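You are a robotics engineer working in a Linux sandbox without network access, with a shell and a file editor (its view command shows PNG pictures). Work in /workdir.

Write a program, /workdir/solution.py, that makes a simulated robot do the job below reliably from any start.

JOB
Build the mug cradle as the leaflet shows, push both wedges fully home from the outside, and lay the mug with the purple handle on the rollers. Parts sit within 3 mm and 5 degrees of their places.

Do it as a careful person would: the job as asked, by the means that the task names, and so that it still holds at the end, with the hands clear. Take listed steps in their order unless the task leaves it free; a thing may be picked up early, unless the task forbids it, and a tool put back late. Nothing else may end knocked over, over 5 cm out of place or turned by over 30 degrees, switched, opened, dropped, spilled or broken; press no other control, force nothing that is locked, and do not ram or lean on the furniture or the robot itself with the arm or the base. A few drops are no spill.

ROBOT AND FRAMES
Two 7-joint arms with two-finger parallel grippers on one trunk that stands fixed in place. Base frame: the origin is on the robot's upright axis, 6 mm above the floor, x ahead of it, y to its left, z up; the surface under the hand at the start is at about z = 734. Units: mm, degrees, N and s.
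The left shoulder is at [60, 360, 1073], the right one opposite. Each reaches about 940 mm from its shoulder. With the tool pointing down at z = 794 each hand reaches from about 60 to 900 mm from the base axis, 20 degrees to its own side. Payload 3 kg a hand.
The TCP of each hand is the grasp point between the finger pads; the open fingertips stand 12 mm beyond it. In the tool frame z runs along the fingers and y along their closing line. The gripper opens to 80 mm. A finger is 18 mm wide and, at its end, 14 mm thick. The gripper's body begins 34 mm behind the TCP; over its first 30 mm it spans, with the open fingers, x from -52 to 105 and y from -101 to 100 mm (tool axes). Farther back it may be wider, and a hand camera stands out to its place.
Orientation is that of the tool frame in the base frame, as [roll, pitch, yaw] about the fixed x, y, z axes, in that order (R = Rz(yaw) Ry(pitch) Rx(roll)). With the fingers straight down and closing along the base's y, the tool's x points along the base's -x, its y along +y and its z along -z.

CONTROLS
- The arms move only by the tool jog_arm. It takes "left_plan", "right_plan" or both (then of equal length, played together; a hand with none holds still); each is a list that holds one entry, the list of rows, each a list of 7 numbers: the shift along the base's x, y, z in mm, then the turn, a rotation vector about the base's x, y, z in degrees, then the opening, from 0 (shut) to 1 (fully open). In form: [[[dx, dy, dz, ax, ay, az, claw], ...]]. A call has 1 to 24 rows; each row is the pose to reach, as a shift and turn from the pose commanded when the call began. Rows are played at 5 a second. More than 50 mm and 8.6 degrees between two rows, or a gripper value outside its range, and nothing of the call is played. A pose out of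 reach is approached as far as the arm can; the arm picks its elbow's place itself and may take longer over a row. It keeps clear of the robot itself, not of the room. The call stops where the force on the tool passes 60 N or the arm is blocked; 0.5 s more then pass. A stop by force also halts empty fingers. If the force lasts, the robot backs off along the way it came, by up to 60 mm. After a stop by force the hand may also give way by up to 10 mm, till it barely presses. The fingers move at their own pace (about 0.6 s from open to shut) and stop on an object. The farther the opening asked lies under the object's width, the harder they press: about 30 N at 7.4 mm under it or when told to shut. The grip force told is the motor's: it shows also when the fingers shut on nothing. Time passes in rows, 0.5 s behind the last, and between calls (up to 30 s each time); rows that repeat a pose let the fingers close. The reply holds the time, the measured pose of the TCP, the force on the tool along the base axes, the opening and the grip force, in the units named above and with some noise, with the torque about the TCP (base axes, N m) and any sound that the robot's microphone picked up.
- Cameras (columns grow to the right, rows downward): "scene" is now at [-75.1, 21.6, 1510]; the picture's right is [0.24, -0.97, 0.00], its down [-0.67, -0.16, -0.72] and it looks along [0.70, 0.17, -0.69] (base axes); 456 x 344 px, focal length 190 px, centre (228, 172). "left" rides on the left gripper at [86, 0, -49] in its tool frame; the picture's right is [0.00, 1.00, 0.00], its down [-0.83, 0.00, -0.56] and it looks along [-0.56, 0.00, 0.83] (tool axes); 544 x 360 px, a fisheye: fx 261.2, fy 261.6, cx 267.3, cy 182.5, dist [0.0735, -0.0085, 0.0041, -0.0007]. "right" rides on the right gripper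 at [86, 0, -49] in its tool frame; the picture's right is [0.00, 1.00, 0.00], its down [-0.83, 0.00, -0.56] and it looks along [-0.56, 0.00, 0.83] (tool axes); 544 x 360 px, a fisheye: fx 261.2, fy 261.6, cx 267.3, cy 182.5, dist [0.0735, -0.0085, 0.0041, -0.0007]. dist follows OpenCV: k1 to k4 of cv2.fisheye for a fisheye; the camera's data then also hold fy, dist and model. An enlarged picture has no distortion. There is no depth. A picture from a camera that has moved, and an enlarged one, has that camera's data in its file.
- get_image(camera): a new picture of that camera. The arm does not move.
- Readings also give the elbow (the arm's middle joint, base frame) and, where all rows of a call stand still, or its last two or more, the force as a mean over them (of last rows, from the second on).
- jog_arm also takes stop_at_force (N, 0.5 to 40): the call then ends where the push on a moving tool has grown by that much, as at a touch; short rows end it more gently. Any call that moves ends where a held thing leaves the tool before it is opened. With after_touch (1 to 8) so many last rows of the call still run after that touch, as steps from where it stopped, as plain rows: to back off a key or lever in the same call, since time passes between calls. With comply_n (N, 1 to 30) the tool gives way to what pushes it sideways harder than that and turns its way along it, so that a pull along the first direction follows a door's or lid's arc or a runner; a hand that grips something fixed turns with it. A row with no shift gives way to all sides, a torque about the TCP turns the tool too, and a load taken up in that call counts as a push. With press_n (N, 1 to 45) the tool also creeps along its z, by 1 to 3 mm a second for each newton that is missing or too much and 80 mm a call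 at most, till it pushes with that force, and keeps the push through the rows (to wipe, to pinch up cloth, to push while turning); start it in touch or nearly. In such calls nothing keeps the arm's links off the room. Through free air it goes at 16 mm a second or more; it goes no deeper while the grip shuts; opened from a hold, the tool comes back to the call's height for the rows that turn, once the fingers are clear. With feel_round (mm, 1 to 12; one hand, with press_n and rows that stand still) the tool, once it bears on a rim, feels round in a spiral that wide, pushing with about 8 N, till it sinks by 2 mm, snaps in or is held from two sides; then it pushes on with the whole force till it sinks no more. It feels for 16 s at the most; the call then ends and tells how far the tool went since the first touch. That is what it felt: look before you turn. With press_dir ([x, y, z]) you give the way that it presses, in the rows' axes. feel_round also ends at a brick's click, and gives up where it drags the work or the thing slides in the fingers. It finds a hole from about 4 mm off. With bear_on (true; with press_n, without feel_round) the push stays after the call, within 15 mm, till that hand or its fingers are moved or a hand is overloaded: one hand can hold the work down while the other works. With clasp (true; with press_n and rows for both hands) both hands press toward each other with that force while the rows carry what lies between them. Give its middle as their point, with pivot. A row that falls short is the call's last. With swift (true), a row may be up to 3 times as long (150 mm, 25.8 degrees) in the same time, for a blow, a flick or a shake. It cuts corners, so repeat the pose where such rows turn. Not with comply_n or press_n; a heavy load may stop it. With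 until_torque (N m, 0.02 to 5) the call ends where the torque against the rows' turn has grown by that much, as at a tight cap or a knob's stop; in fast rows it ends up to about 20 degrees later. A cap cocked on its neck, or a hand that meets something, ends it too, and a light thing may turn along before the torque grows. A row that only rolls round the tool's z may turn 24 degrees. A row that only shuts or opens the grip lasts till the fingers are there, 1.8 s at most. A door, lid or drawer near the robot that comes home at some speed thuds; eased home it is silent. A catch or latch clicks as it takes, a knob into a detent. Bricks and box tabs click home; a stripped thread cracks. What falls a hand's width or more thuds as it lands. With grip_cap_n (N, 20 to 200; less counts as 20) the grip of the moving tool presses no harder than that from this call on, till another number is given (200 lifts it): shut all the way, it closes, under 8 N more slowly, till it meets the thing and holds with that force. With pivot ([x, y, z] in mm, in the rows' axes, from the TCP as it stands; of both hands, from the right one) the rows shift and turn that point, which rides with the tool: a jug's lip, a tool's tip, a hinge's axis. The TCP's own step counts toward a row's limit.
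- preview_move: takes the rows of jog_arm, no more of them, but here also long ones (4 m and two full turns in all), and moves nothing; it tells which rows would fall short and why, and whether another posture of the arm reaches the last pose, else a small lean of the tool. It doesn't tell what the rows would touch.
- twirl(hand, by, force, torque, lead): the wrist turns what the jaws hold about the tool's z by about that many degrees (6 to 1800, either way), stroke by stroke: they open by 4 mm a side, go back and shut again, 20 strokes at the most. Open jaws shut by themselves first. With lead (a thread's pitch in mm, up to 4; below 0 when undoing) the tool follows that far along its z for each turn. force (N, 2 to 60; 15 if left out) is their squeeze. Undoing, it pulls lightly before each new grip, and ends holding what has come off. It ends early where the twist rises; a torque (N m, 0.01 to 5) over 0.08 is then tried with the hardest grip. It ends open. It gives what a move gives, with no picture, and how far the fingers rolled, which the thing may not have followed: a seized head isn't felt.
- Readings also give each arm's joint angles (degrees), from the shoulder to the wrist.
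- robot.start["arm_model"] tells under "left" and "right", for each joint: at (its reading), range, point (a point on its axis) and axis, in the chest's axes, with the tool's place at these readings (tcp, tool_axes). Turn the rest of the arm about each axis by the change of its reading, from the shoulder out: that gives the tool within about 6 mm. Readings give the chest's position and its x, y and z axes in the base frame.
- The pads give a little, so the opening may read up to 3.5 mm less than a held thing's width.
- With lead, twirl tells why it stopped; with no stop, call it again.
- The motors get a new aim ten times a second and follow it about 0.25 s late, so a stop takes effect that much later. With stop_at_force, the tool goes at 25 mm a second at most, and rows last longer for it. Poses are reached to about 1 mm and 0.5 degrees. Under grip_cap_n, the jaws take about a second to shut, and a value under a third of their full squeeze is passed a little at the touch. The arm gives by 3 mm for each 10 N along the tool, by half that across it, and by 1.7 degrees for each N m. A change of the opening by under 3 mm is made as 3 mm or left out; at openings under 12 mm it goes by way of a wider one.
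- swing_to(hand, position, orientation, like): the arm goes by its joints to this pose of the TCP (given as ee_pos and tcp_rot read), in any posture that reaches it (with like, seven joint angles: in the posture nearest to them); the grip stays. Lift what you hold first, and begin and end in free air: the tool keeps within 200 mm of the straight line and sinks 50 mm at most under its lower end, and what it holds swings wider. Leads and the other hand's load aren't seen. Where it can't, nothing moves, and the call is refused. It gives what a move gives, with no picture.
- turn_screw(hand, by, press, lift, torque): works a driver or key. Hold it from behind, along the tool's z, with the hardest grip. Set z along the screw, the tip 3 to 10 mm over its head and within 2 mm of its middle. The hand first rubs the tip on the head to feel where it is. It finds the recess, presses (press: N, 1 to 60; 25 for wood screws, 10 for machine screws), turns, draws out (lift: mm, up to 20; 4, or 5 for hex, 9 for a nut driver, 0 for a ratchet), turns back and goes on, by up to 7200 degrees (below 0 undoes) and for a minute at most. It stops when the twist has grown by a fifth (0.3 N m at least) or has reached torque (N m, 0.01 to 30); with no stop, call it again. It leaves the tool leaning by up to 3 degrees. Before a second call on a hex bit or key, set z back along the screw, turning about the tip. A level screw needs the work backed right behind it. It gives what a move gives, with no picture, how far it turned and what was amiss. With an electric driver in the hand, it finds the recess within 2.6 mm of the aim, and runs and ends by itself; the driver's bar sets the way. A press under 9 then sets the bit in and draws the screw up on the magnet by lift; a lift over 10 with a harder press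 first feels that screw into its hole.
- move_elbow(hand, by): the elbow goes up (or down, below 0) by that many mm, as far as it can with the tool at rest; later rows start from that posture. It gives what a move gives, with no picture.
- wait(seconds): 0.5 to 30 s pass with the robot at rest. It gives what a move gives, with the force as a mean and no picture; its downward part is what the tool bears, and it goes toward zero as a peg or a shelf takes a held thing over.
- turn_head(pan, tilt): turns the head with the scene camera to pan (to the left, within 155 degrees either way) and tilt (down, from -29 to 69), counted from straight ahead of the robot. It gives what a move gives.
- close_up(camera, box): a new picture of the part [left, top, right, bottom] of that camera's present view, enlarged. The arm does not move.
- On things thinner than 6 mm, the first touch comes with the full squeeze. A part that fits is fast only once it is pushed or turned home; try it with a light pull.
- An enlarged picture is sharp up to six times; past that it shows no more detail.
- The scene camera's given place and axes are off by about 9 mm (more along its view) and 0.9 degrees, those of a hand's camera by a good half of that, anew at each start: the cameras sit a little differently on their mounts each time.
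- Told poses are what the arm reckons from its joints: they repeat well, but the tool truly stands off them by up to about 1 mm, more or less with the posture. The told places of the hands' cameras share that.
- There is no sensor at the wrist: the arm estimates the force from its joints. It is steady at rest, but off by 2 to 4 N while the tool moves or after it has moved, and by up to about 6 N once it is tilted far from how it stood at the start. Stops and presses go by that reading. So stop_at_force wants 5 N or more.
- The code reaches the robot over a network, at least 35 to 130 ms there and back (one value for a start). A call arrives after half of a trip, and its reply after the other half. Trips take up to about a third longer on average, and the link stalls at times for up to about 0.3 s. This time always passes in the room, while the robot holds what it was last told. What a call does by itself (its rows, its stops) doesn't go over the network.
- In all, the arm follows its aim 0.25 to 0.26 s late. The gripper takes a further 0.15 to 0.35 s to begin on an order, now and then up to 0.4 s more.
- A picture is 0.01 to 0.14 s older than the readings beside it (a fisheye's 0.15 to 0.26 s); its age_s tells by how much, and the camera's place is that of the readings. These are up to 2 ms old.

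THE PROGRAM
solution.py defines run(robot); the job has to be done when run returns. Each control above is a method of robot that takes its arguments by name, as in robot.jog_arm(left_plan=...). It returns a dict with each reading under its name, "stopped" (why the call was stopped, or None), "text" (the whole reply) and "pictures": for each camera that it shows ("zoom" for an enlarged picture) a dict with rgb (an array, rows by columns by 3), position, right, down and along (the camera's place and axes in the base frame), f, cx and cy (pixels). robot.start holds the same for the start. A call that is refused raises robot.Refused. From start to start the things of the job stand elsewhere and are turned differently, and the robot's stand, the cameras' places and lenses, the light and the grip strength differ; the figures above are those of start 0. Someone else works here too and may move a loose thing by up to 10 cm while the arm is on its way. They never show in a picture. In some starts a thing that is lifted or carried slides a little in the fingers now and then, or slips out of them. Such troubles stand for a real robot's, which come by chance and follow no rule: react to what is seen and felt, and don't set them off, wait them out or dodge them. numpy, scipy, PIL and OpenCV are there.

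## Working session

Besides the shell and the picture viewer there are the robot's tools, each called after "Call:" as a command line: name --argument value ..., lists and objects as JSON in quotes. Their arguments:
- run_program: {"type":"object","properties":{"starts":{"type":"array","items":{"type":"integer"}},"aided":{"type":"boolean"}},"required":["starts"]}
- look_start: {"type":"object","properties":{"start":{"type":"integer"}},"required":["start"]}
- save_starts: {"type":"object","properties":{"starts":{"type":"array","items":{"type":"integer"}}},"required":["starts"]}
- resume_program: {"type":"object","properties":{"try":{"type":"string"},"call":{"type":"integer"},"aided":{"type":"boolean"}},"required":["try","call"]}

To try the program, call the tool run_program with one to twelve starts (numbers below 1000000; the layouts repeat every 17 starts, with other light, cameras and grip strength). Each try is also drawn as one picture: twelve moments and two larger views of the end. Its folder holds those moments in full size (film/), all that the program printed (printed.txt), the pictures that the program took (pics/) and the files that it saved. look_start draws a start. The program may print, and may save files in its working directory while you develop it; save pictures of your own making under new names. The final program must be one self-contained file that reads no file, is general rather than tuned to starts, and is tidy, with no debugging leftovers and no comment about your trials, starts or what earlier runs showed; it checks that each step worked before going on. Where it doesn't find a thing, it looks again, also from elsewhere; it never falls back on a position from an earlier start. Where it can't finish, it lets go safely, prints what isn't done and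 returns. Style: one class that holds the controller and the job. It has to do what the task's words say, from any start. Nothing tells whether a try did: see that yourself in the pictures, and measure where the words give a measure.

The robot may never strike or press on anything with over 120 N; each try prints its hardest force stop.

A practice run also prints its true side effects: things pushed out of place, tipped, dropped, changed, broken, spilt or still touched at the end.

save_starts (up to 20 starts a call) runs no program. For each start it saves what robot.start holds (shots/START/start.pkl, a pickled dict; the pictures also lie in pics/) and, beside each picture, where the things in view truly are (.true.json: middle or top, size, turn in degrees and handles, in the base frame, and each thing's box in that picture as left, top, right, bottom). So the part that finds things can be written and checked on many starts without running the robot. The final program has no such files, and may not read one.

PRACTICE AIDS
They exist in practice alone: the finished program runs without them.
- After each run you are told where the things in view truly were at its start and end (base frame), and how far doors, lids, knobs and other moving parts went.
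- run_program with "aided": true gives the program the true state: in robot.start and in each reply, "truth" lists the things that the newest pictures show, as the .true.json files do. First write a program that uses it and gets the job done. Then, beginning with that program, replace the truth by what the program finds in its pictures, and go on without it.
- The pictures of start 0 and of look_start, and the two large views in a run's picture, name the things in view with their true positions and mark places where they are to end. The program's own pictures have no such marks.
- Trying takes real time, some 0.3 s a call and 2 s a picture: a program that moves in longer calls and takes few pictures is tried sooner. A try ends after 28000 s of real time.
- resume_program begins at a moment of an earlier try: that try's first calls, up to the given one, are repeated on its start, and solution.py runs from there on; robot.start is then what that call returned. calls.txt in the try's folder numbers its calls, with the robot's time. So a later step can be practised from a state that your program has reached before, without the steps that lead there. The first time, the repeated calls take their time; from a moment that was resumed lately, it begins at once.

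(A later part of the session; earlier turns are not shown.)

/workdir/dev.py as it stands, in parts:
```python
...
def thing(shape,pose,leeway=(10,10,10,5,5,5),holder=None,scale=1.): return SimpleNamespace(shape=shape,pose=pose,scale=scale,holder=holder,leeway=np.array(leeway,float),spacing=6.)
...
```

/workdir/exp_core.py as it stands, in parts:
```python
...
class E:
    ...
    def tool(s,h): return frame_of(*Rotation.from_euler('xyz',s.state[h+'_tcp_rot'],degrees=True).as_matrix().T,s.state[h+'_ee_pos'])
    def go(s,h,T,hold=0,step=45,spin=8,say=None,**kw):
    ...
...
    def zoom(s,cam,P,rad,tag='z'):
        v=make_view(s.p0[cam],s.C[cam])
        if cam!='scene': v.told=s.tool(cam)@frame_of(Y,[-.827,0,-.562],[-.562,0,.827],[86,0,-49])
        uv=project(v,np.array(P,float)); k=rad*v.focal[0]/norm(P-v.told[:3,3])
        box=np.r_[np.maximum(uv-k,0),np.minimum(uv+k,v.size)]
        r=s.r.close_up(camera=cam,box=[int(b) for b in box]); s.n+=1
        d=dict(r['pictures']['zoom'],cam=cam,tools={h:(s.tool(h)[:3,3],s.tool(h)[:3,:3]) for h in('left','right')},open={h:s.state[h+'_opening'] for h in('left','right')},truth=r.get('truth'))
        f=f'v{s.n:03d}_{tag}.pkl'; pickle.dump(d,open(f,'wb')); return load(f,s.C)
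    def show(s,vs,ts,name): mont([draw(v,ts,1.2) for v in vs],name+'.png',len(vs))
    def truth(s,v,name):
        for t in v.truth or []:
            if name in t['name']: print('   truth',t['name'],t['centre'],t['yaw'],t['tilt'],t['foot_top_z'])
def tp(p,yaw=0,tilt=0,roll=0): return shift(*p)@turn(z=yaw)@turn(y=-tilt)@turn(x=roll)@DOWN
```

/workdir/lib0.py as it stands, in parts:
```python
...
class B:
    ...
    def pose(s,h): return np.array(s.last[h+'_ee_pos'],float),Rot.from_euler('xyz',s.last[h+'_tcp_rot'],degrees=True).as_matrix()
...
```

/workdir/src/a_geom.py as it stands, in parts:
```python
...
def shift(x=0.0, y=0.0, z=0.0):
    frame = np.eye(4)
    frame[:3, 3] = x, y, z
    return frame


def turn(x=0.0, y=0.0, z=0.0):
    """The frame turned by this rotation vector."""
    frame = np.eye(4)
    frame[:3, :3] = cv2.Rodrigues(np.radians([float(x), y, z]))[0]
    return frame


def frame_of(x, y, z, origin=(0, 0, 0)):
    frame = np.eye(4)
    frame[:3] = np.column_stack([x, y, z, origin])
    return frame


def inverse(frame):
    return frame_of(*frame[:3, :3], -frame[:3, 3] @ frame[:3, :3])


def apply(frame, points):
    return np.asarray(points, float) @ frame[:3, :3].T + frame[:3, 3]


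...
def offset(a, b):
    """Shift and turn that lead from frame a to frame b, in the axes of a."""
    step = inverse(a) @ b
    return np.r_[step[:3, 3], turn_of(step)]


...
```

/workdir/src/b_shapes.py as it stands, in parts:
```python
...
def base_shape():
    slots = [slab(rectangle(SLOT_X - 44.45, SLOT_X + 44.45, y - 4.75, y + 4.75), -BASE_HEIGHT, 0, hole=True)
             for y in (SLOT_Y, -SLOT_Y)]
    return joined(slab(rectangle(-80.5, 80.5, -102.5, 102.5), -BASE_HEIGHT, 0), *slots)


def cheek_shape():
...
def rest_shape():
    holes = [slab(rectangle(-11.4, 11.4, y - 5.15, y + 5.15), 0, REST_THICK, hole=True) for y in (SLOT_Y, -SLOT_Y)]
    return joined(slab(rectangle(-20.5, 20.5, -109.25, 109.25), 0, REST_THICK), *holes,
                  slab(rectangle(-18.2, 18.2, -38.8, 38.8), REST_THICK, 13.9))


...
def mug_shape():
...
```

```bash
cd /workdir && cat src/c_vis.py dev.py exp_core.py solution.py mont.py
```

```text
# ---------------------------------------------------------------- pictures

def make_view(picture, camera):
    """A picture with its camera: `told` is the place given, `camera.error` corrects it."""
    axes = np.column_stack([picture[key] for key in ("right", "down", "along")])
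    told = frame_of(*Rotation.from_matrix(axes).as_matrix().T, picture["position"])
    rgb = cv2.GaussianBlur(np.asarray(picture["rgb"], np.float32), (0, 0), 0.8)
    contrast = rgb @ np.float32([[0.3, 0.8, 0.4], [0.5, -0.8, 0.4], [0.2, 0, -0.8]])
    return SimpleNamespace(
        camera=camera, told=told, rgb=rgb, contrast=contrast, size=np.array(rgb.shape[1::-1]),
        focal=np.array([picture["f"], picture.get("fy", picture["f"])]),
        centre=np.array([picture["cx"], picture["cy"]]) - 0.5, bend=picture.get("dist"),
        error=np.zeros(6), tools={}, screens=[])


def eye(view):
    return displaced(view.told, view.camera.error + view.error)


def project(view, points):
    local = apply(inverse(eye(view)), points)
    if view.bend is None:
        return local[..., :2] / np.maximum(local[..., 2:], 1.0) * view.focal + view.centre
    theta = np.arctan2(norm(local[..., :2]), local[..., 2])
    radius = theta * np.polyval([*view.bend[::-1], 1.0], theta ** 2)
    return unit(local[..., :2]) * radius[..., None] * view.focal + view.centre


def sight_line(view, pixels):
    flat = (np.asarray(pixels, float) - view.centre) / view.focal
    if view.bend is None:
        local = np.concatenate([flat, np.ones_like(flat[..., :1])], -1)
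    else:
        thetas = np.linspace(0, 1.5, 300)
        theta = np.interp(norm(flat), thetas * np.polyval([*view.bend[::-1], 1.0], thetas ** 2), thetas)[..., None]
        local = np.concatenate([unit(flat) * np.sin(theta), np.cos(theta)], -1)
    return unit(local) @ eye(view)[:3, :3].T


def on_level(view, pixels, height):
    """Where the sight lines through these pixels meet a level plane."""
    origin, lines = eye(view)[:3, 3], sight_line(view, pixels)
    return origin + lines * (height - origin[2]) / np.minimum(lines[..., 2:], -1e-3)


def within(view, pixels, border=3):
    return ((pixels > border) & (pixels < view.size - 1 - border)).all(-1)


def read_at(image, pixels):
    """The image at pixels of the shape (rows, columns, 2)."""
    parts = [cv2.remap(image, np.float32(pixels[i:i + 30000]), None, cv2.INTER_LINEAR,
                       borderMode=cv2.BORDER_REPLICATE) for i in range(0, len(pixels), 30000)]
    return np.concatenate(parts)


def place_in(view, thing):
    """Where a thing was when the picture was taken; a held thing's pose counts from its tool."""
    return view.tools[thing.holder] @ thing.pose if thing.holder else thing.pose


def hidden(origin, points, screens):
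    """Which points lie behind any of the screens (shape, pose, scale), seen from origin."""
    behind = np.zeros(len(points), bool)
    for shape, pose, scale in screens:
        start = apply(inverse(pose), origin) / scale
        lines = apply(inverse(pose), points) / scale - start
        corners = shape.triangles - start
        with np.errstate(divide="ignore", invalid="ignore"):
            spans = np.array([corners.min((0, 1)), corners.max((0, 1))])[:, None] / lines
        near = np.flatnonzero(~behind & (spans.min(0).max(1) < np.minimum(spans.max(0).min(1), 1)))
        front = (corners[:, 0] * shape.facing).sum(1) < 0
        corners, count = corners[front], shape.count[front]
        solid = np.abs(np.linalg.det(corners)) > 1e-3
        if len(near) and solid.any():
            parts = np.float32(np.linalg.inv(corners[solid]).transpose(0, 2, 1)) @ np.float32(lines[near].T)
            hit = (parts.min(1) >= 0) & (parts.sum(1) > 1 + 0.8 / norm(lines[near]))
            behind[near] = count[solid] @ hit > 0
    return behind


def outline(view, shape, pose, scale, screens, spacing=6.0):
    """Points on the visible edges of a shape (in its own frame), with their normals in the picture
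    and whether each lies on the shape's rim, in which case the normal points off the shape."""
    origin = eye(view)[:3, 3]
    start, end, first, second = shape.edges.transpose(1, 0, 2)
    toward = unit(apply(inverse(pose), origin) / scale - (start + end) / 2)
    faces = np.array([(toward * first).sum(1), (toward * second).sum(1)])
    rim = (faces[0] > 0) != (faces[1] > 0)
    keep = np.flatnonzero(rim | ((faces.min(0) > 0.08) & ((first * second).sum(1) < 0.6)))
    ends = project(view, apply(pose, shape.edges[keep, :2] * scale))
    lengths = np.minimum(norm(ends[:, 1] - ends[:, 0]), 1200.0) + 1e-9
    marks = np.arange(spacing / 2, lengths.sum(), spacing)
    which = np.searchsorted(np.cumsum(lengths), marks)
    share = ((np.cumsum(lengths)[which] - marks) / lengths[which])[:, None]
    which = keep[which]
    points = start[which] * share + end[which] * (1 - share)
    world = apply(pose, points * scale)
    seen = within(view, project(view, world)) & ((world - origin) @ eye(view)[:3, 2] > 20)
    seen[seen] = ~hidden(origin, world[seen], [(shape, pose, scale), *screens])
    which, points, world = which[seen], points[seen], world[seen]
    pixels = project(view, world)
    along = unit(project(view, world + unit(end - start)[which] @ pose[:3, :3].T * 0.2) - pixels)
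    off = project(view, world + (first + second)[which] @ pose[:3, :3].T * 0.2) - pixels
    normals = along[:, ::-1] * [1, -1]
    return points, normals * np.where((normals * off).sum(1) < 0, -1, 1)[:, None], rim[which]


def edges_near(view, pixels, normals, reach):
    """The strongest edges along each normal: how far off they lie, and their strengths."""
    steps = np.arange(-reach - 2, reach + 3)
    lines = pixels[:, None] + normals[:, None] * steps[:, None]
    beside = (normals[:, ::-1] * [1, -1])[:, None]
    profile = sum(read_at(view.contrast, lines + beside * k) for k in (-2, 0, 2)) / 3
    slope = norm(profile[:, 2:] - profile[:, :-2]) / 2
    before, middle, after = slope[:, :-2], slope[:, 1:-1], slope[:, 2:]
    strength = np.where((middle > before) & (middle >= after) & (middle > 2.0), middle, 0)
    where = steps[2:-2] + 0.5 * (after - before) / np.maximum(2 * middle - before - after, 1e-6)
    best = np.argsort(-strength, axis=1)[:, :4]
    return np.take_along_axis(where, best, 1), np.take_along_axis(strength, best, 1)


def match_edges(view, thing, others, reach):
    """Pairs a thing's outline with the edges of a picture up to `reach` mm from it."""
    pose = place_in(view, thing)
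    screens = [(o.shape, place_in(view, o), o.scale) for o in others if o is not thing] + view.screens
    points, normals, rim = outline(view, thing.shape, pose, thing.scale, screens, thing.spacing)
    if len(points) < 5:
        return None
    world = apply(pose, points * thing.scale)
    pixels = project(view, world)
    grain = np.median(apply(inverse(eye(view)), world)[:, 2]) / view.focal[0]
    where, strength = edges_near(view, pixels, normals, int(np.clip(reach / grain, 3, 60)))
    return SimpleNamespace(view=view, thing=thing, points=points, normals=normals, rim=rim, pixels=pixels,
                           where=where, strength=strength, grain=grain, width=max(reach / grain / 2, 1.2))


def misfit(match):
    """For each outline point: pixels to its likeliest edge, the trust in that, and the point itself."""
    world = apply(place_in(match.view, match.thing), match.points * match.thing.scale)
    gaps = match.where - ((project(match.view, world) - match.pixels) * match.normals).sum(1)[:, None]
    trust = match.strength / (match.strength + 8.0) / (1 + (gaps / match.width) ** 2) ** 2
    pick = np.arange(len(gaps)), trust.argmax(1)
    return gaps[pick], trust[pick], world


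def fit(views, things, others=(), reaches=(5, 3, 1.5, 0.8, 0.5), calibrate=False, rescale=False):
    """Moves the things until their outlines lie on the edges in the views.

    Each thing is held to its present pose by its `leeway` (mm and degrees, own axes). The cameras'
    mounting errors and the things' common scale can be fitted along. Sets each thing's `support`,
    the share of its rim that lies on an edge, and `evidence`, the number of such points.
    """
    cameras = list({id(v.camera): v.camera for v in views}.values()) if calibrate else []
    blocks = {id(item): slice(6 * i, 6 * i + 6) for i, item in enumerate([*things, *views, *cameras])}
    firmness = np.concatenate([*(t.leeway for t in things), *(v.camera.shake for v in views),
                               *(c.leeway for c in cameras), [0.05 if rescale else 1e-7]]) ** -2.0
    anchors, size = [t.pose for t in things], len(firmness)
    everything = list({id(t): t for t in [*things, *others]}.values())
    for view in views:
        view.error = np.zeros(6)
    for reach in reaches:
        matches = [m for v in views for t in things if (m := match_edges(v, t, everything, reach))]
        for _ in range(4):
            drift = np.concatenate([*(offset(a, t.pose) for a, t in zip(anchors, things)),
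                                    *(item.error for item in [*views, *cameras]), [0]])
            matrix, pull = np.diag(firmness), -firmness * drift
            for m in matches:
                gaps, trust, world = misfit(m)
                pixels = project(m.view, world)
                slope = np.column_stack([((project(m.view, world + 0.01 * axis) - pixels) * m.normals).sum(1)
                                         for axis in (X, Y, Z)]) * 100
                rows = np.zeros((len(gaps), size))
                for item, frame, sign in ((m.thing, place_in(m.view, m.thing), 1), (m.view, eye(m.view), -1),
                                          (m.view.camera, eye(m.view), -1)):
                    if id(item) in blocks:
                        twist = np.radians(np.cross(world - frame[:3, 3], slope))
                        rows[:, blocks[id(item)]] = sign * np.c_[slope @ frame[:3, :3], twist @ frame[:3, :3]]
                rows[:, -1] = ((world - place_in(m.view, m.thing)[:3, 3]) * slope).sum(1)
                weighted = rows.T * trust / (1.0 + 0.25 * m.width ** 2)
                matrix += weighted @ rows
                pull += weighted @ gaps
            step = np.linalg.solve(matrix, pull)
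            for thing in things:
                thing.pose = displaced(thing.pose, step[blocks[id(thing)]])
                thing.scale *= 1 + step[-1]
            for item in [*views, *cameras]:
                item.error = item.error + step[blocks[id(item)]]
    for thing in things:
        hits = [np.zeros(0, bool)]
        for m in matches:
            if m.thing is thing:
                gaps, trust, _ = misfit(m)
                hits.append(((np.abs(gaps) < max(1.3, 0.45 / m.grain)) & (trust > 0.02))[m.rim])
        thing.evidence = int(np.concatenate(hits).sum())
        thing.support = thing.evidence / max(len(np.concatenate(hits)), 1)


import glob,pickle,os,sys,time
for f in sorted(glob.glob('/workdir/src/[a-d]_*.py')): exec(compile(open(f).read(),f,'exec'))
from mont import mont
np.set_printoptions(precision=2,suppress=True,linewidth=160)
def cams(): return {n:SimpleNamespace(name=n,error=np.zeros(6),leeway=np.array([5,5,6,.6,.6,.6])*(2 if n=='scene' else 1),shake=np.array([.3,.3,.3,.03,.03,.03])) for n in('left','right','scene')}
def load(f,C):
    d=pickle.load(open(f,'rb')); v=make_view(d,C[d['cam']]); v.tools={h:frame_of(*R.T,p) for h,(p,R) in d['tools'].items()}; v.open=d['open']; v.name=os.path.basename(f); v.truth=d['truth']; return v
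def thing(shape,pose,leeway=(10,10,10,5,5,5),holder=None,scale=1.): return SimpleNamespace(shape=shape,pose=pose,scale=scale,holder=holder,leeway=np.array(leeway,float),spacing=6.)
def draw(v,things,k=2,crop=False):
    im=cv2.resize(v.rgb.clip(0,255).astype(np.uint8)[:,:,::-1],None,fx=k,fy=k,interpolation=cv2.INTER_CUBIC); P=[]
    for t in things:
        m=match_edges(v,t,things,.5)
        if not m: continue
        g,tr,w=misfit(m)
        for p,gg,tt in zip((project(v,w)+.5)*k-.5,g,tr):
            cv2.circle(im,tuple(np.int32(np.round(p*16))),16,(0,255,0) if abs(gg)<1.3 and tt>.02 else (255,0,255),-1,cv2.LINE_AA,4); P.append(p)
    if crop and P:
        a=np.maximum(np.min(P,0)-30,0).astype(int); b=(np.max(P,0)+30).astype(int); im=im[a[1]:b[1],a[0]:b[0]]
    return im if v.camera.name=='scene' else im[::-1,::-1].copy()
from dev import *
DOWN=frame_of(-X,Y,-Z)
def rows_between(a,b,step=45,spin=8):
    d=b[:3,3]-a[:3,3]; w=turn_of(b@inverse(a)); n=max(1,int(np.ceil(max(norm(d)/step,norm(w)/spin))))
    return [[*(d*i/n),*(w*i/n)] for i in range(1,n+1)]
class E:
    def __init__(s,robot):
        s.r=robot; s.state=robot.start; s.C=cams(); s.n=0
        s.jaw={h:(s.state[h+'_opening']/80 if s.state[h+'_grip_force']<5 else 0) for h in('left','right')}
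        D=pickle.load(open('/workdir/dims.pkl','rb'))
        for k in s.C: s.C[k].error=D['C'][k]
        s.cmd={h:s.tool(h) for h in('left','right')}
        s.p0=pickle.load(open('/workdir/shots/0/start.pkl','rb'))['pictures']
    def tool(s,h): return frame_of(*Rotation.from_euler('xyz',s.state[h+'_tcp_rot'],degrees=True).as_matrix().T,s.state[h+'_ee_pos'])
    def go(s,h,T,hold=0,step=45,spin=8,say=None,**kw):
        while 1:
            rows=rows_between(s.cmd[h],T,step,spin); last=len(rows)+hold<=24
            rows=rows+[rows[-1]]*hold if last else rows[:20]
            s.state=s.r.jog_arm(**{h+'_plan':[[[*map(float,r),min(1,s.jaw[h])] for r in rows]]},**kw)
            extra={a:b for a,b in s.state.items() if not a.startswith(('left_','right_','chest','head','clock','text','truth','pictures')) and 'joints allow' not in a and b is not None}
            if extra: print('   !',str(extra)[:150])
            if s.state['stopped'] or any('reach' in a for a in extra): s.cmd[h]=s.tool(h); break
            p=s.cmd[h][:3,3]+rows[-1][:3]; s.cmd[h]=turn(*rows[-1][3:])@s.cmd[h]; s.cmd[h][:3,3]=p
            if last: break
        if say is not None: print(say,h,'p',s.tool(h)[:3,3],'err',s.tool(h)[:3,3]-T[:3,3],turn_of(s.tool(h)@inverse(T)),'F',s.state[h+'_ft_force'],'open',s.state[h+'_opening'],s.state[h+'_grip_force'])
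    def fine(s,h,T,say=None):
        s.go(h,T,1,say=say)
        for i in range(3):
            e=offset(s.tool(h),T)
            if norm(e[:3])<.2 and norm(e[3:])<.12: break
            s.go(h,T,1,say=say)
    def by(s,h,d,**kw): s.go(h,shift(*d)@s.cmd[h],**kw)
    def grip(s,h,mm,**kw): s.jaw[h]=mm/80; s.go(h,s.cmd[h],2,say='grip',**kw)
    def zoom(s,cam,P,rad,tag='z'):
        v=make_view(s.p0[cam],s.C[cam])
        if cam!='scene': v.told=s.tool(cam)@frame_of(Y,[-.827,0,-.562],[-.562,0,.827],[86,0,-49])
        uv=project(v,np.array(P,float)); k=rad*v.focal[0]/norm(P-v.told[:3,3])
        box=np.r_[np.maximum(uv-k,0),np.minimum(uv+k,v.size)]
        r=s.r.close_up(camera=cam,box=[int(b) for b in box]); s.n+=1
        d=dict(r['pictures']['zoom'],cam=cam,tools={h:(s.tool(h)[:3,3],s.tool(h)[:3,:3]) for h in('left','right')},open={h:s.state[h+'_opening'] for h in('left','right')},truth=r.get('truth'))
        f=f'v{s.n:03d}_{tag}.pkl'; pickle.dump(d,open(f,'wb')); return load(f,s.C)
    def show(s,vs,ts,name): mont([draw(v,ts,1.2) for v in vs],name+'.png',len(vs))
    def truth(s,v,name):
        for t in v.truth or []:
            if name in t['name']: print('   truth',t['name'],t['centre'],t['yaw'],t['tilt'],t['foot_top_z'])
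def tp(p,yaw=0,tilt=0,roll=0): return shift(*p)@turn(z=yaw)@turn(y=-tilt)@turn(x=roll)@DOWN
import sys; sys.path.insert(0,'/workdir')
from exp_core import *
def run(robot):
    e=E(robot); L,R='left','right'
    base=thing(base_shape(),shift(753,75.01,765.66)@turn(z=3.89),(3,3,1,.05,.05,1))
    chs=[thing(cheek_shape(),base.pose@shift(SLOT_X,s*SLOT_Y,0),(3,3,1,1,1,1)) for s in(1,-1)]
    rest=thing(rest_shape(),base.pose@shift(SLOT_X+POST_X,0,LEDGE),(3,3,1,1,1,1))
    e.go(R,base.pose@tp([-260,-110,150],35,35))
    for c,yaw,side in(([627.5,324,746.3],61.4,1),):
        w=thing(wedge_shape(),shift(*c)@turn(z=yaw)@shift(-5),(3,3,3,5,5,5)); G=tp([-11,0,17],0,0)
        e.jaw[L]=.4; e.go(L,shift(z=170)@w.pose@G); e.go(L,shift(z=50)@w.pose@G)
        vs=[e.zoom(L,w.pose[:3,3],45)]; w.leeway[2]=.3; fit(vs,[w]); print(w.pose[:3,3],w.support);  w.leeway[2]=3
        e.go(L,w.pose@G,say='at'); e.grip(L,0); e.by(L,[0,0,150],say='lift'); w.pose=inverse(G); w.holder=L
        ch=chs[0]; wg=lambda: ch.pose@shift(POST_X,side*CHEEK_HALF,89.5)@turn(z=-90*side)
        e.go(L,wg()@shift(-30,0,40)@G)
        for k in range(2):
            e.go(L,wg()@shift(-28,0,2-2*k)@inverse(w.pose),say='hover',hold=1,step=10)
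            vs=[e.zoom(R,apply(wg(),[-10,0,0]),60),e.zoom(L,apply(wg(),[-10,0,0]),50)]
            fit(vs[:2],[rest,ch,w],[base]+chs); print('inhand',offset(inverse(G),w.pose),'rel',offset(wg(),e.tool(L)@w.pose),w.support,rest.support,offset(ch.pose,rest.pose))
        e.show(vs,[base,rest,w]+chs,'s2'); g=wg()
        for d in(-24,-20,-15,-10,-6,-3,-1,0,1,2,3): e.go(L,g@shift(d)@inverse(w.pose),say='in %d'%d,stop_at_force=8)
        vs=[e.zoom(R,apply(wg(),[-10,0,0]),60),e.zoom(L,apply(wg(),[-10,0,0]),50)]
        e.show(vs,[base,rest,w]+chs,'s3')
        e.grip(L,25); e.by(L,[0,0,60],say='up')
import sys, cv2, numpy as np
def mont(files,out,cols=2,scale=1.0):
    ims=[cv2.imread(f) if isinstance(f,str) else f for f in files]
    ims=[cv2.resize(i,None,fx=scale,fy=scale,interpolation=cv2.INTER_CUBIC) for i in ims]
    h=max(i.shape[0] for i in ims); w=max(i.shape[1] for i in ims)
    rows=(len(ims)+cols-1)//cols
    M=np.zeros((rows*h,cols*w,3),np.uint8)
    for k,i in enumerate(ims):
        M[k//cols*h:k//cols*h+i.shape[0],k%cols*w:k%cols*w+i.shape[1]]=i
    cv2.imwrite(out,M)
if __name__=='__main__':
    mont(sys.argv[4:],sys.argv[1],int(sys.argv[2]),float(sys.argv[3]))
```

```bash
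cd /workdir && cat tr.py tr2.py; ls shots/0 shots/0/pics; cat shots/0/pics/000_scene.true.json | head -80; python3 mont.py /tmp/m.png 3 1.3 shots/{0,1,2,3,4,5}/pics/000_scene.png
```

```text
import json,glob,pickle
for s in range(17):
    d={}
    for f in sorted(glob.glob(f'shots/{s}/pics/*.true.json')):
        for t in json.load(open(f))['things']:
            d[(t['name'],tuple(t['centre']))]=t
    st=pickle.load(open(f'shots/{s}/start.pkl','rb'))
    print('---',s,st['left_ee_pos'],st['right_ee_pos'],st['left_tcp_rot'],st['right_tcp_rot'])
    for k in sorted(d):
        t=d[k]; print('  ',t['name'][:22].ljust(22),t['centre'],t['size'],t['yaw'],t['tilt'],t['foot_top_z'],{a:b for a,b in t.items() if a not in('name','centre','size','yaw','tilt','foot_top_z','box')})
print(st.keys()); print(st['arm_model']); print(st['text'])
import json,glob,pickle,os,sys
ss=sorted([int(x) for x in os.listdir('shots')],key=lambda s:(s%17,s))
if len(sys.argv)>1: ss=[s for s in ss if s>=int(sys.argv[1])]
for s in ss:
    d={}
    for f in sorted(glob.glob(f'shots/{s}/pics/*.true.json')):
        for t in json.load(open(f))['things']:
            d[(t['name'],tuple(t['centre']))]=t
    o=f'{s%17:2d} {s:3d} '
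    for k in sorted(d):
        t=d[k]
        for n in('base','mug w','wedge','rubber'):
            if n in t['name']: o+=' %s(%d,%d,%d y%d t%d)'%(n[0].upper(),*t['centre'],t['yaw'],t['tilt'])+('s%d'%t['size'][0] if n=='base' else '')
    print(o)
shots/0:
pics
start.pkl

shots/0/pics:
000_left.json
000_left.png
000_left.true.json
000_right.json
000_right.png
000_right.true.json
000_scene.json
000_scene.png
000_scene.true.json
{"time_s": 0.0, "things": [{"name": "cradle cheek", "centre": [757.0, 303.0, 810.0], "size": [9.0, 139.0, 121.0], "yaw": -86.0, "tilt": 0, "foot_top_z": [750.0, 871.0], "box": [209, 152, 216, 171]}, {"name": "rubber roller", "centre": [788.0, -86.0, 762.0], "size": [148.0, 23.0, 23.0], "yaw": 4.0, "tilt": 0, "foot_top_z": [751.0, 774.0], "box": [276, 162, 281, 179]}, {"name": "locking wedge", "centre": [627.0, 324.0, 756.0], "size": [37.0, 8.0, 20.0], "yaw": -119.0, "tilt": 0, "foot_top_z": [746.0, 767.0]}, {"name": "cradle cheek", "centre": [761.0, 245.0, 810.0], "size": [9.0, 139.0, 121.0], "yaw": -86.0, "tilt": 0, "foot_top_z": [750.0, 871.0], "box": [219, 154, 225, 172]}, {"name": "rubber roller", "centre": [792.0, -138.0, 762.0], "size": [148.0, 23.0, 23.0], "yaw": 4.0, "tilt": 0, "foot_top_z": [751.0, 774.0], "box": [285, 162, 290, 180]}, {"name": "locking wedge", "centre": [598.0, 203.0, 756.0], "size": [37.0, 8.0, 20.0], "yaw": -76.0, "tilt": 0, "foot_top_z": [746.0, 767.0]}, {"name": "hand rest", "centre": [621.0, 66.0, 753.0], "size": [218.0, 41.0, 15.0], "yaw": -84.0, "tilt": 0, "foot_top_z": [746.0, 761.0], "box": [228, 182, 269, 193]}, {"name": "blank mug with a purple handle", "centre": [668.0, 436.0, 793.0], "size": [121.0, 80.0, 94.0], "yaw": 4.0, "tilt": 0, "foot_top_z": [746.0, 840.0], "box": [179, 153, 195, 175]}, {"name": "slotted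 block", "centre": [773.0, 275.0, 754.0], "size": [98.0, 117.0, 16.0], "yaw": -86.0, "tilt": 0, "foot_top_z": [746.0, 762.0], "box": [208, 156, 228, 171]}, {"name": "roller rest", "centre": [790.0, -112.0, 750.0], "size": [83.0, 143.0, 7.0], "yaw": -86.0, "tilt": 0, "foot_top_z": [746.0, 753.0], "box": [275, 164, 291, 182]}, {"name": "cradle base", "centre": [756.0, 75.0, 756.0], "size": [205.0, 161.0, 19.0], "yaw": -86.0, "tilt": 0, "foot_top_z": [746.0, 765.0], "box": [231, 159, 268, 183]}, {"name": "cradle parts board", "centre": [720.0, 72.0, 740.0], "size": [793.0, 324.0, 12.0], "yaw": -86.0, "tilt": 0, "foot_top_z": [734.0, 746.0], "box": [174, 152, 327, 208]}]}
```

View /tmp/m.png

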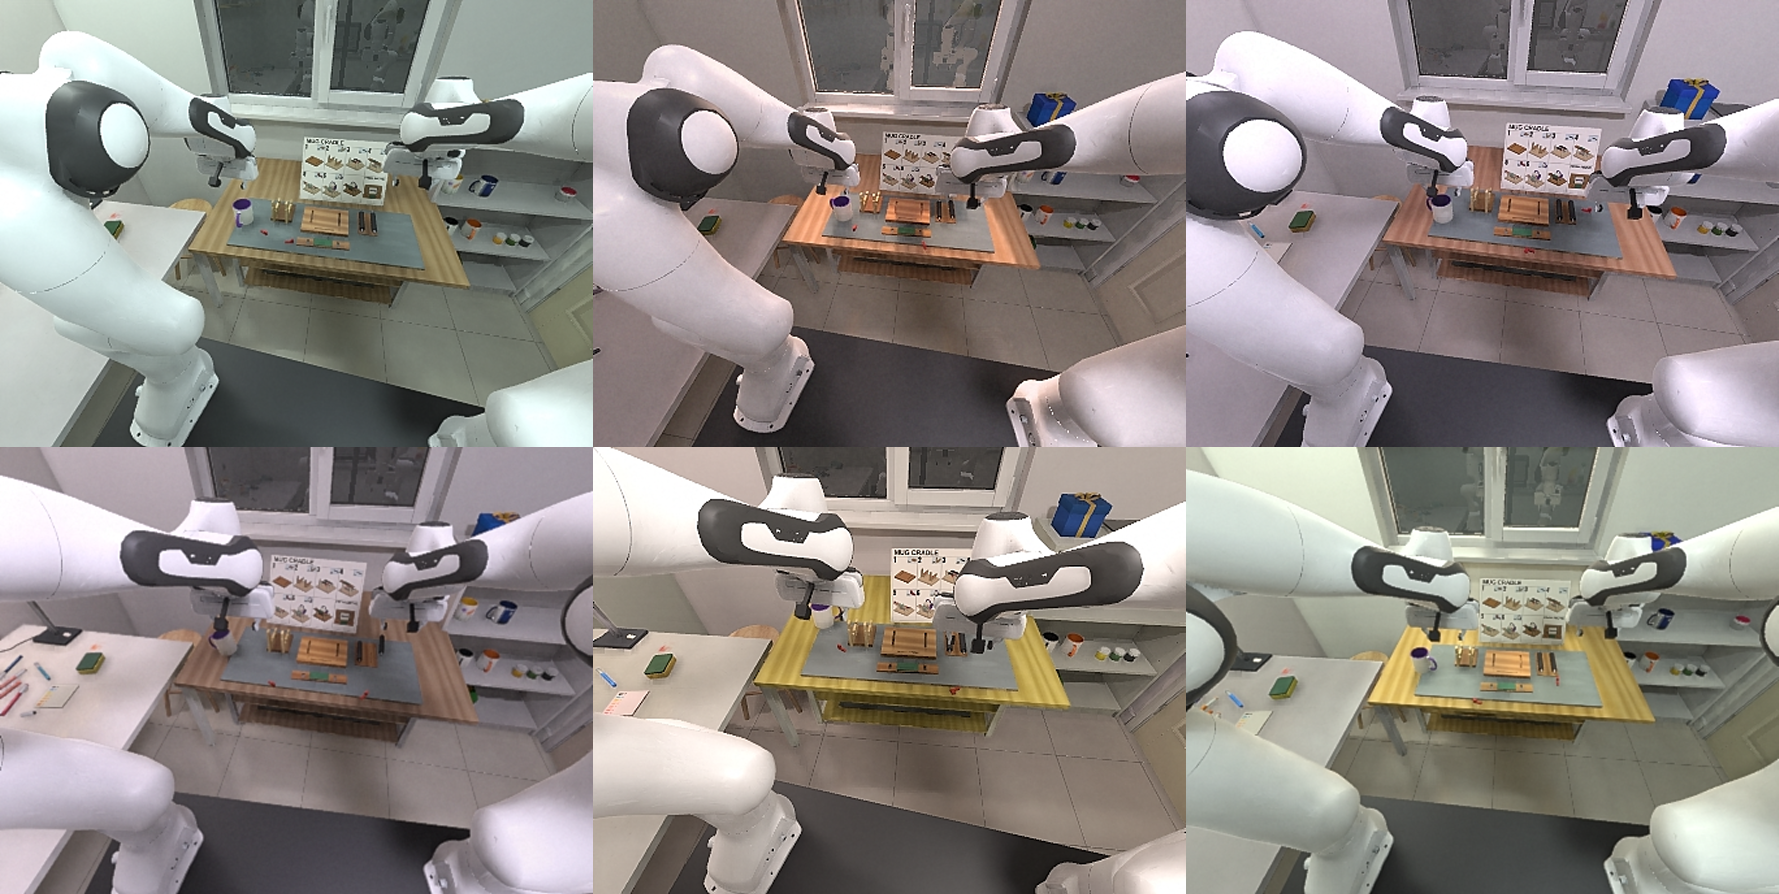

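```bash
cd /workdir && cat > solution.py <<'EOF'
import sys; sys.path.insert(0,'/workdir')
from exp_core import *
def run(robot):
    e=E(robot); L,R='left','right'
    base=thing(base_shape(),shift(753,75.01,765.66)@turn(z=3.89),(3,3,1,.05,.05,1))
    chs=[thing(cheek_shape(),base.pose@shift(SLOT_X,s*SLOT_Y,0),(3,3,1,1,1,1)) for s in(1,-1)]
    rest=thing(rest_shape(),base.pose@shift(SLOT_X+POST_X,0,LEDGE),(3,3,1,1,1,1))
    m=thing(mug_shape(),shift(688.5,437,746.2)@turn(z=183.7),(5,5,5,10,10,10))
    e.go(R,tp([520,-250,950],60,35))
    e.jaw[L]=.4
    # rim pinch at the handle's far side
    G=turn(z=90)@tp([38.2,0,MUG_HEIGHT-12],90,0)
    e.by(L,[0,0,60]); e.go(L,shift(z=130)@m.pose@G); e.go(L,shift(z=70)@m.pose@G)
    vs=[e.zoom(L,apply(m.pose,[0,0,60]),110)]; fit(vs,[m]); print(m.pose,m.support); e.show(vs,[m],'m0')
    e.go(L,m.pose@G,say='at'); e.grip(L,0); e.by(L,[0,0,40],say='lift',step=20); print(robot.wait(seconds=1)['left_ft_force'])
    m.pose=inverse(G); m.holder=L
    P=shift(600,-40,746.2)@turn(z=120)
    e.go(L,shift(600,400,790)@turn(z=183)@G); e.go(L,shift(z=44)@P@G,say='over')
    e.go(R,tp([520,-300,880],70,35))
    vs=[e.zoom(L,apply(e.tool(L)@m.pose,[0,0,60]),110),e.zoom(R,apply(e.tool(L)@m.pose,[0,0,50]),100)]; fit(vs,[m],reaches=(10,5,3,1.5,.8)); print('inhand',offset(inverse(G),m.pose),m.support); e.show(vs,[m],'m1'); e.truth(vs[1],'purple')
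    e.go(L,shift(z=8)@P@inverse(m.pose)); e.go(L,shift(z=-1)@P@inverse(m.pose),say='down',stop_at_force=6)
    e.grip(L,30); m.pose=e.tool(L)@m.pose; m.holder=None; e.by(L,[0,0,120]); e.go(L,tp([560,330,980],-70,35))
    vs=[e.zoom(L,apply(m.pose,[0,0,50]),100),e.zoom(R,apply(m.pose,[0,0,50]),100)]; fit(vs,[m],reaches=(10,5,3,1.5,.8)); print(m.pose,m.support); e.show(vs,[m],'m2'); e.truth(vs[1],'purple')
EOF
```

```text
(no output)
```

Call:
resume_program --try "010_start0" --call 121 --aided true

```text
start 0: the program ran to its end; ended at 157 s after 21 calls; force stops 0; side effects: none; picture: runs/011_start0/film.png
truly, at the start (base frame, mm): cradle cheek middle [757.0, 303.0, 810.0], turned -86.0 degrees; rubber roller middle [788.0, -86.0, 762.0], turned 4.0 degrees; locking wedge middle [627.0, 324.0, 756.0], turned -119.0 degrees; cradle cheek middle [761.0, 245.0, 810.0], turned -86.0 degrees; rubber roller middle [792.0, -138.0, 762.0], turned 4.0 degrees; locking wedge middle [598.0, 203.0, 756.0], turned -76.0 degrees; hand rest middle [621.0, 66.0, 753.0], turned -84.0 degrees; blank mug with a purple handle middle [668.0, 436.0, 793.0], turned 4.0 degrees; slotted block middle [773.0, 275.0, 754.0], turned -86.0 degrees; roller rest middle [790.0, -112.0, 750.0], turned -86.0 degrees; cradle base middle [756.0, 75.0, 756.0], turned -86.0 degrees; cradle parts board middle [720.0, 72.0, 740.0], turned -86.0 degrees
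truly, at the end (base frame, mm): cradle cheek middle [747.0, 137.0, 812.0], turned -86.0 degrees; rubber roller middle [792.0, 78.0, 783.0], turned 94.0 degrees; locking wedge middle [693.0, 133.0, 865.0], turned 93.0 degrees; cradle cheek middle [755.0, 13.0, 812.0], turned -86.0 degrees; rubber roller middle [738.0, 74.0, 783.0], turned 94.0 degrees; locking wedge middle [598.0, 203.0, 756.0], turned -76.0 degrees; hand rest middle [696.0, 71.0, 853.0], turned -86.0 degrees; blank mug with a purple handle middle [590.0, -23.0, 793.0], turned -60.0 degrees; slotted block middle [773.0, 275.0, 754.0], turned -86.0 degrees; roller rest middle [791.0, -113.0, 750.0], turned -86.0 degrees; cradle parts board middle [720.0, 72.0, 740.0], turned -86.0 degrees; cradle base middle [753.0, 75.0, 756.0], turned -86.0 degrees
[[ -1.     0.07   0.   688.43]
 [ -0.07  -1.     0.   436.76]
 [  0.     0.     1.   747.46]
 [  0.     0.     0.     1.  ]] 0.9560439560439561
at left p [691.9 398.3 830.3] err [ 0.84 -0.56  0.54] [-0.24 -0.29 -0.11] F [0.3, -0.3, 0.2] open 31.7 0.1
grip left p [691.1 398.6 830. ] err [ 0.04 -0.26  0.24] [ 0.16 -0.26 -0.11] F [-0.3, 0.0, 1.2] open 5.0 29.8
lift left p [690.6 398.1 868.8] err [-0.46 -0.76 -0.96] [-0.34 -0.19 -0.11] F [0.6, -1.2, -3.8] open 5.0 30.2
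[0.3, -0.4, -3.5]
over left p [567.2 -60.1 872.4] err [ 0.28 -1.   -0.  ] [ 0.06  0.5  -0.1 ] F [0.0, -0.3, -1.9] open 5.0 30.1
inhand [ 1.    1.12 -1.56  0.39 -0.48  0.07] 0.8587896253602305
   truth blank mug with a purple handle [588.0, -23.0, 835.0] -60.0 1 [787.0, 883.0]
down left p [567.8 -60.3 829.9] err [ 0.28 -1.25  1.19] [ 0.07  0.03 -0.03] F [0.0, -1.1, 0.7] open 5.0 29.3
grip left p [567.5 -59.2 829. ] err [-0.02 -0.15  0.29] [ 0.07  0.03 -0.03] F [0.1, -0.9, 0.6] open 30.0 0.1
[[ -0.5   -0.87   0.   599.92]
 [  0.87  -0.5   -0.   -40.3 ]
 [  0.     0.     1.   745.95]
 [  0.     0.     0.     1.  ]] 0.953307392996109
   truth blank mug with a purple handle [590.0, -23.0, 793.0] -60.0 0 [746.0, 840.0]
```

```bash
cd /workdir && sed -i 's/P=shift(600,-40,746.2)@turn(z=120)/P=shift(610,-60,746.2)@turn(z=225)/' solution.py && cat >> solution.py <<'EOF'
    e.go(L,tp([560,380,980],-70,35))
    al,psi=40,PSI
    G=shift(73,0,56)@turn(z=psi)@tp([0,0,0],180,al)
    e.jaw[R]=.5
    e.go(R,shift(z=100)@m.pose@G@shift(z=-30)); e.go(R,m.pose@G@shift(z=-40)); e.go(R,m.pose@G,say='at',step=20); e.grip(R,0)
    e.by(R,[0,0,30],step=10,say='lift'); robot.wait(seconds=1)
    m.pose=inverse(G); m.holder=R
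    def chk(n):
        c=apply(e.tool(R)@m.pose,[10,0,50]) if m.holder else apply(m.pose,[10,0,50])
        vs=[e.zoom(L,c,100),e.zoom(R,c,90)]; fit(vs,[m],[base,rest]+chs,reaches=(10,5,3,1.5,.8)); print(n,'inhand',offset(inverse(G),m.pose) if m.holder else offset(goal,m.pose),m.support); e.show(vs,[m],n); e.truth(vs[0],'purple')
    chk('m3')
    goal=base.pose@frame_of(Z,-X,-Y,[12.2,47.1,60.7])
    e.by(R,[0,0,120]); e.go(R,shift(z=110)@goal@G,say='over'); chk('m4')
    e.go(R,shift(z=100)@goal@inverse(m.pose),say='over')
    e.go(R,shift(z=12)@goal@inverse(m.pose),say='near',step=25); chk('m5')
    e.go(R,shift(z=-1)@goal@inverse(m.pose),say='down',stop_at_force=6); e.grip(R,40); e.go(R,e.cmd[R]@shift(z=-50)); m.pose=goal; m.holder=None
    chk('m6'); robot.wait(seconds=20); chk('m7')
PSI=-20
EOF
```

```text
(no output)
```

Call:
resume_program --try "010_start0" --call 121 --aided true

```text
start 0: the program ran to its end; ended at 205 s after 46 calls; force stops 0; side effects: none; picture: runs/012_start0/film.png
truly, at the start (base frame, mm): cradle cheek middle [757.0, 303.0, 810.0], turned -86.0 degrees; rubber roller middle [788.0, -86.0, 762.0], turned 4.0 degrees; locking wedge middle [627.0, 324.0, 756.0], turned -119.0 degrees; cradle cheek middle [761.0, 245.0, 810.0], turned -86.0 degrees; rubber roller middle [792.0, -138.0, 762.0], turned 4.0 degrees; locking wedge middle [598.0, 203.0, 756.0], turned -76.0 degrees; hand rest middle [621.0, 66.0, 753.0], turned -84.0 degrees; blank mug with a purple handle middle [668.0, 436.0, 793.0], turned 4.0 degrees; slotted block middle [773.0, 275.0, 754.0], turned -86.0 degrees; roller rest middle [790.0, -112.0, 750.0], turned -86.0 degrees; cradle base middle [756.0, 75.0, 756.0], turned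 -86.0 degrees; cradle parts board middle [720.0, 72.0, 740.0], turned -86.0 degrees
truly, at the end (base frame, mm): cradle cheek middle [747.0, 137.0, 812.0], turned -86.0 degrees; rubber roller middle [793.0, 77.0, 783.0], turned 94.0 degrees; locking wedge middle [693.0, 133.0, 865.0], turned 93.0 degrees; cradle cheek middle [755.0, 12.0, 812.0], turned -86.0 degrees; rubber roller middle [739.0, 74.0, 783.0], turned 94.0 degrees; locking wedge middle [598.0, 203.0, 756.0], turned -76.0 degrees; hand rest middle [696.0, 71.0, 853.0], turned -86.0 degrees; blank mug with a purple handle middle [747.0, 100.0, 848.0], turned 21.0 degrees; cradle base middle [753.0, 75.0, 756.0], turned -86.0 degrees; cradle parts board middle [720.0, 72.0, 740.0], turned -86.0 degrees; roller rest middle [791.0, -113.0, 750.0], turned -86.0 degrees; mug cradle leaflet middle [1032.0, 29.0, 867.0], turned -85.0 degrees; slotted block middle [773.0, 275.0, 754.0], turned -86.0 degrees
0.18  0.18  0.07] F [-0.3, -0.2, 1.0] open 30.0 0.0
[[ -0.7    0.71   0.   610.56]
 [ -0.71  -0.7    0.   -61.03]
 [  0.    -0.     1.   745.95]
 [  0.     0.     0.     1.  ]] 0.947265625
   truth blank mug with a purple handle [596.0, -76.0, 793.0] 45.0 0 [746.0, 840.0]
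at right p [ 559.1 -112.6  801.9] err [-0.11  0.2  -0.16] [0.17 0.07 0.02] F [-1.0, -1.3, -0.6] open 39.6 0.0
grip right p [ 558.7 -112.4  801.9] err [-0.51  0.4  -0.16] [-0.08  0.06 -0.07] F [-1.6, -1.9, -0.9] open 12.5 29.7
lift right p [ 559.1 -112.6  832.4] err [-0.11  0.2   0.34] [ 0.25 -0.11  0.02] F [1.1, 0.2, -4.7] open 12.5 29.9
m3 inhand [-1.52  0.24  3.25 -4.48  2.16 -3.63] 0.8240418118466899
   truth blank mug with a purple handle [598.0, -78.0, 826.0] 41.0 5 [774.0, 878.0]
   ! {'right hand out of reach, approached as far as the arm can': 'row 19 (row 19: the arm is stretched; short by 8.0 mm and 4.0 degrees)'}
over right p [ 758.6   62.4 1008.7] err [-7.18 -4.56 -0.66] [-1.15 -2.88  2.51] F [0.2, 1.4, -2.1] open 12.5 30.0
m4 inhand [ 7.48 -1.41 -1.88 -9.08 -1.71 -8.01] 0.17073170731707318
   truth blank mug with a purple handle [763.0, 103.0, 975.0] 88.0 128 [894.0, 1056.0]
   ! {'right hand out of reach, approached as far as the arm can': 'row 1 (row 1: the arm is stretched; short by 8.0 mm and 4.0 degrees)'}
over right p [ 758.3   62.4 1008.2] err [-5.85 -4.31 14.83] [ 0.07  5.24 -6.45] F [-0.5, 1.0, -1.8] open 12.2 29.9
   ! {'right hand out of reach, approached as far as the arm can': 'row 3 (row 3: the arm is stretched; short by 21.0 mm and 2.0 degrees)'}
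near right p [759.   62.9 967.1] err [-5.15 -3.81 61.73] [ 0.06  2.63 -4.  ] F [1.0, 0.6, -1.7] open 12.2 30.8
m5 inhand [ 10.33  -6.6   -2.46 -11.03  -5.3   -4.63] 0.2540834845735027
   truth blank mug with a purple handle [764.0, 93.0, 924.0] 84.0 115 [849.0, 999.0]
   ! {'right hand out of reach, approached as far as the arm can': 'row 1 (row 1: the arm is stretched; short by 33.0 mm and 3.0 degrees)'}
down right p [757.6  62.9 963.7] err [-6.91 -6.82 70.8 ] [ 4.3  -0.12 -5.13] F [-0.9, 1.4, -1.6] open 12.2 29.8
grip right p [757.6  62.8 963.5] err [ 0.  -0.1 -0.2] [ 0.01  0.07 -0.03] F [-0.2, 1.9, 2.3] open 40.3 0.1
m6 inhand [ 6.52  4.32  0.71  2.71 -4.92 -1.31] 0.23478260869565218
   truth blank mug with a purple handle [747.0, 100.0, 848.0] 21.0 96 [771.0, 926.0]
m7 inhand [ 8.45  8.39  2.04  7.54 -7.13  1.93] 0.270509977827051
   truth blank mug with a purple handle [747.0, 100.0, 848.0] 21.0 96 [771.0, 926.0]
```

```bash
cd /workdir/runs/012_start0 && python3 ../../mont.py /tmp/m.png 1 0.6 m3.png m4.png m5.png; cat calls.txt | tail -32
```

```text
136 150.6 s jog_arm
137 151.5 s jog_arm
138 153.2 s jog_arm
139 154.4 s jog_arm
140 157.9 s jog_arm
141 158.0 s close_up
142 158.1 s close_up
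143 159.2 s jog_arm
144 161.1 s jog_arm
145 162.2 s jog_arm
146 163.2 s jog_arm
147 164.8 s jog_arm
148 166.0 s jog_arm
149 167.6 s wait
150 167.6 s close_up
151 167.7 s close_up
152 169.1 s jog_arm
153 176.6 s jog_arm
154 176.7 s close_up
155 176.7 s close_up
156 178.4 s jog_arm
157 179.7 s jog_arm
158 179.8 s close_up
159 179.9 s close_up
160 180.8 s jog_arm
161 182.4 s jog_arm
162 184.0 s jog_arm
163 184.1 s close_up
164 184.2 s close_up
165 204.8 s wait
166 204.9 s close_up
167 205.0 s close_up
```

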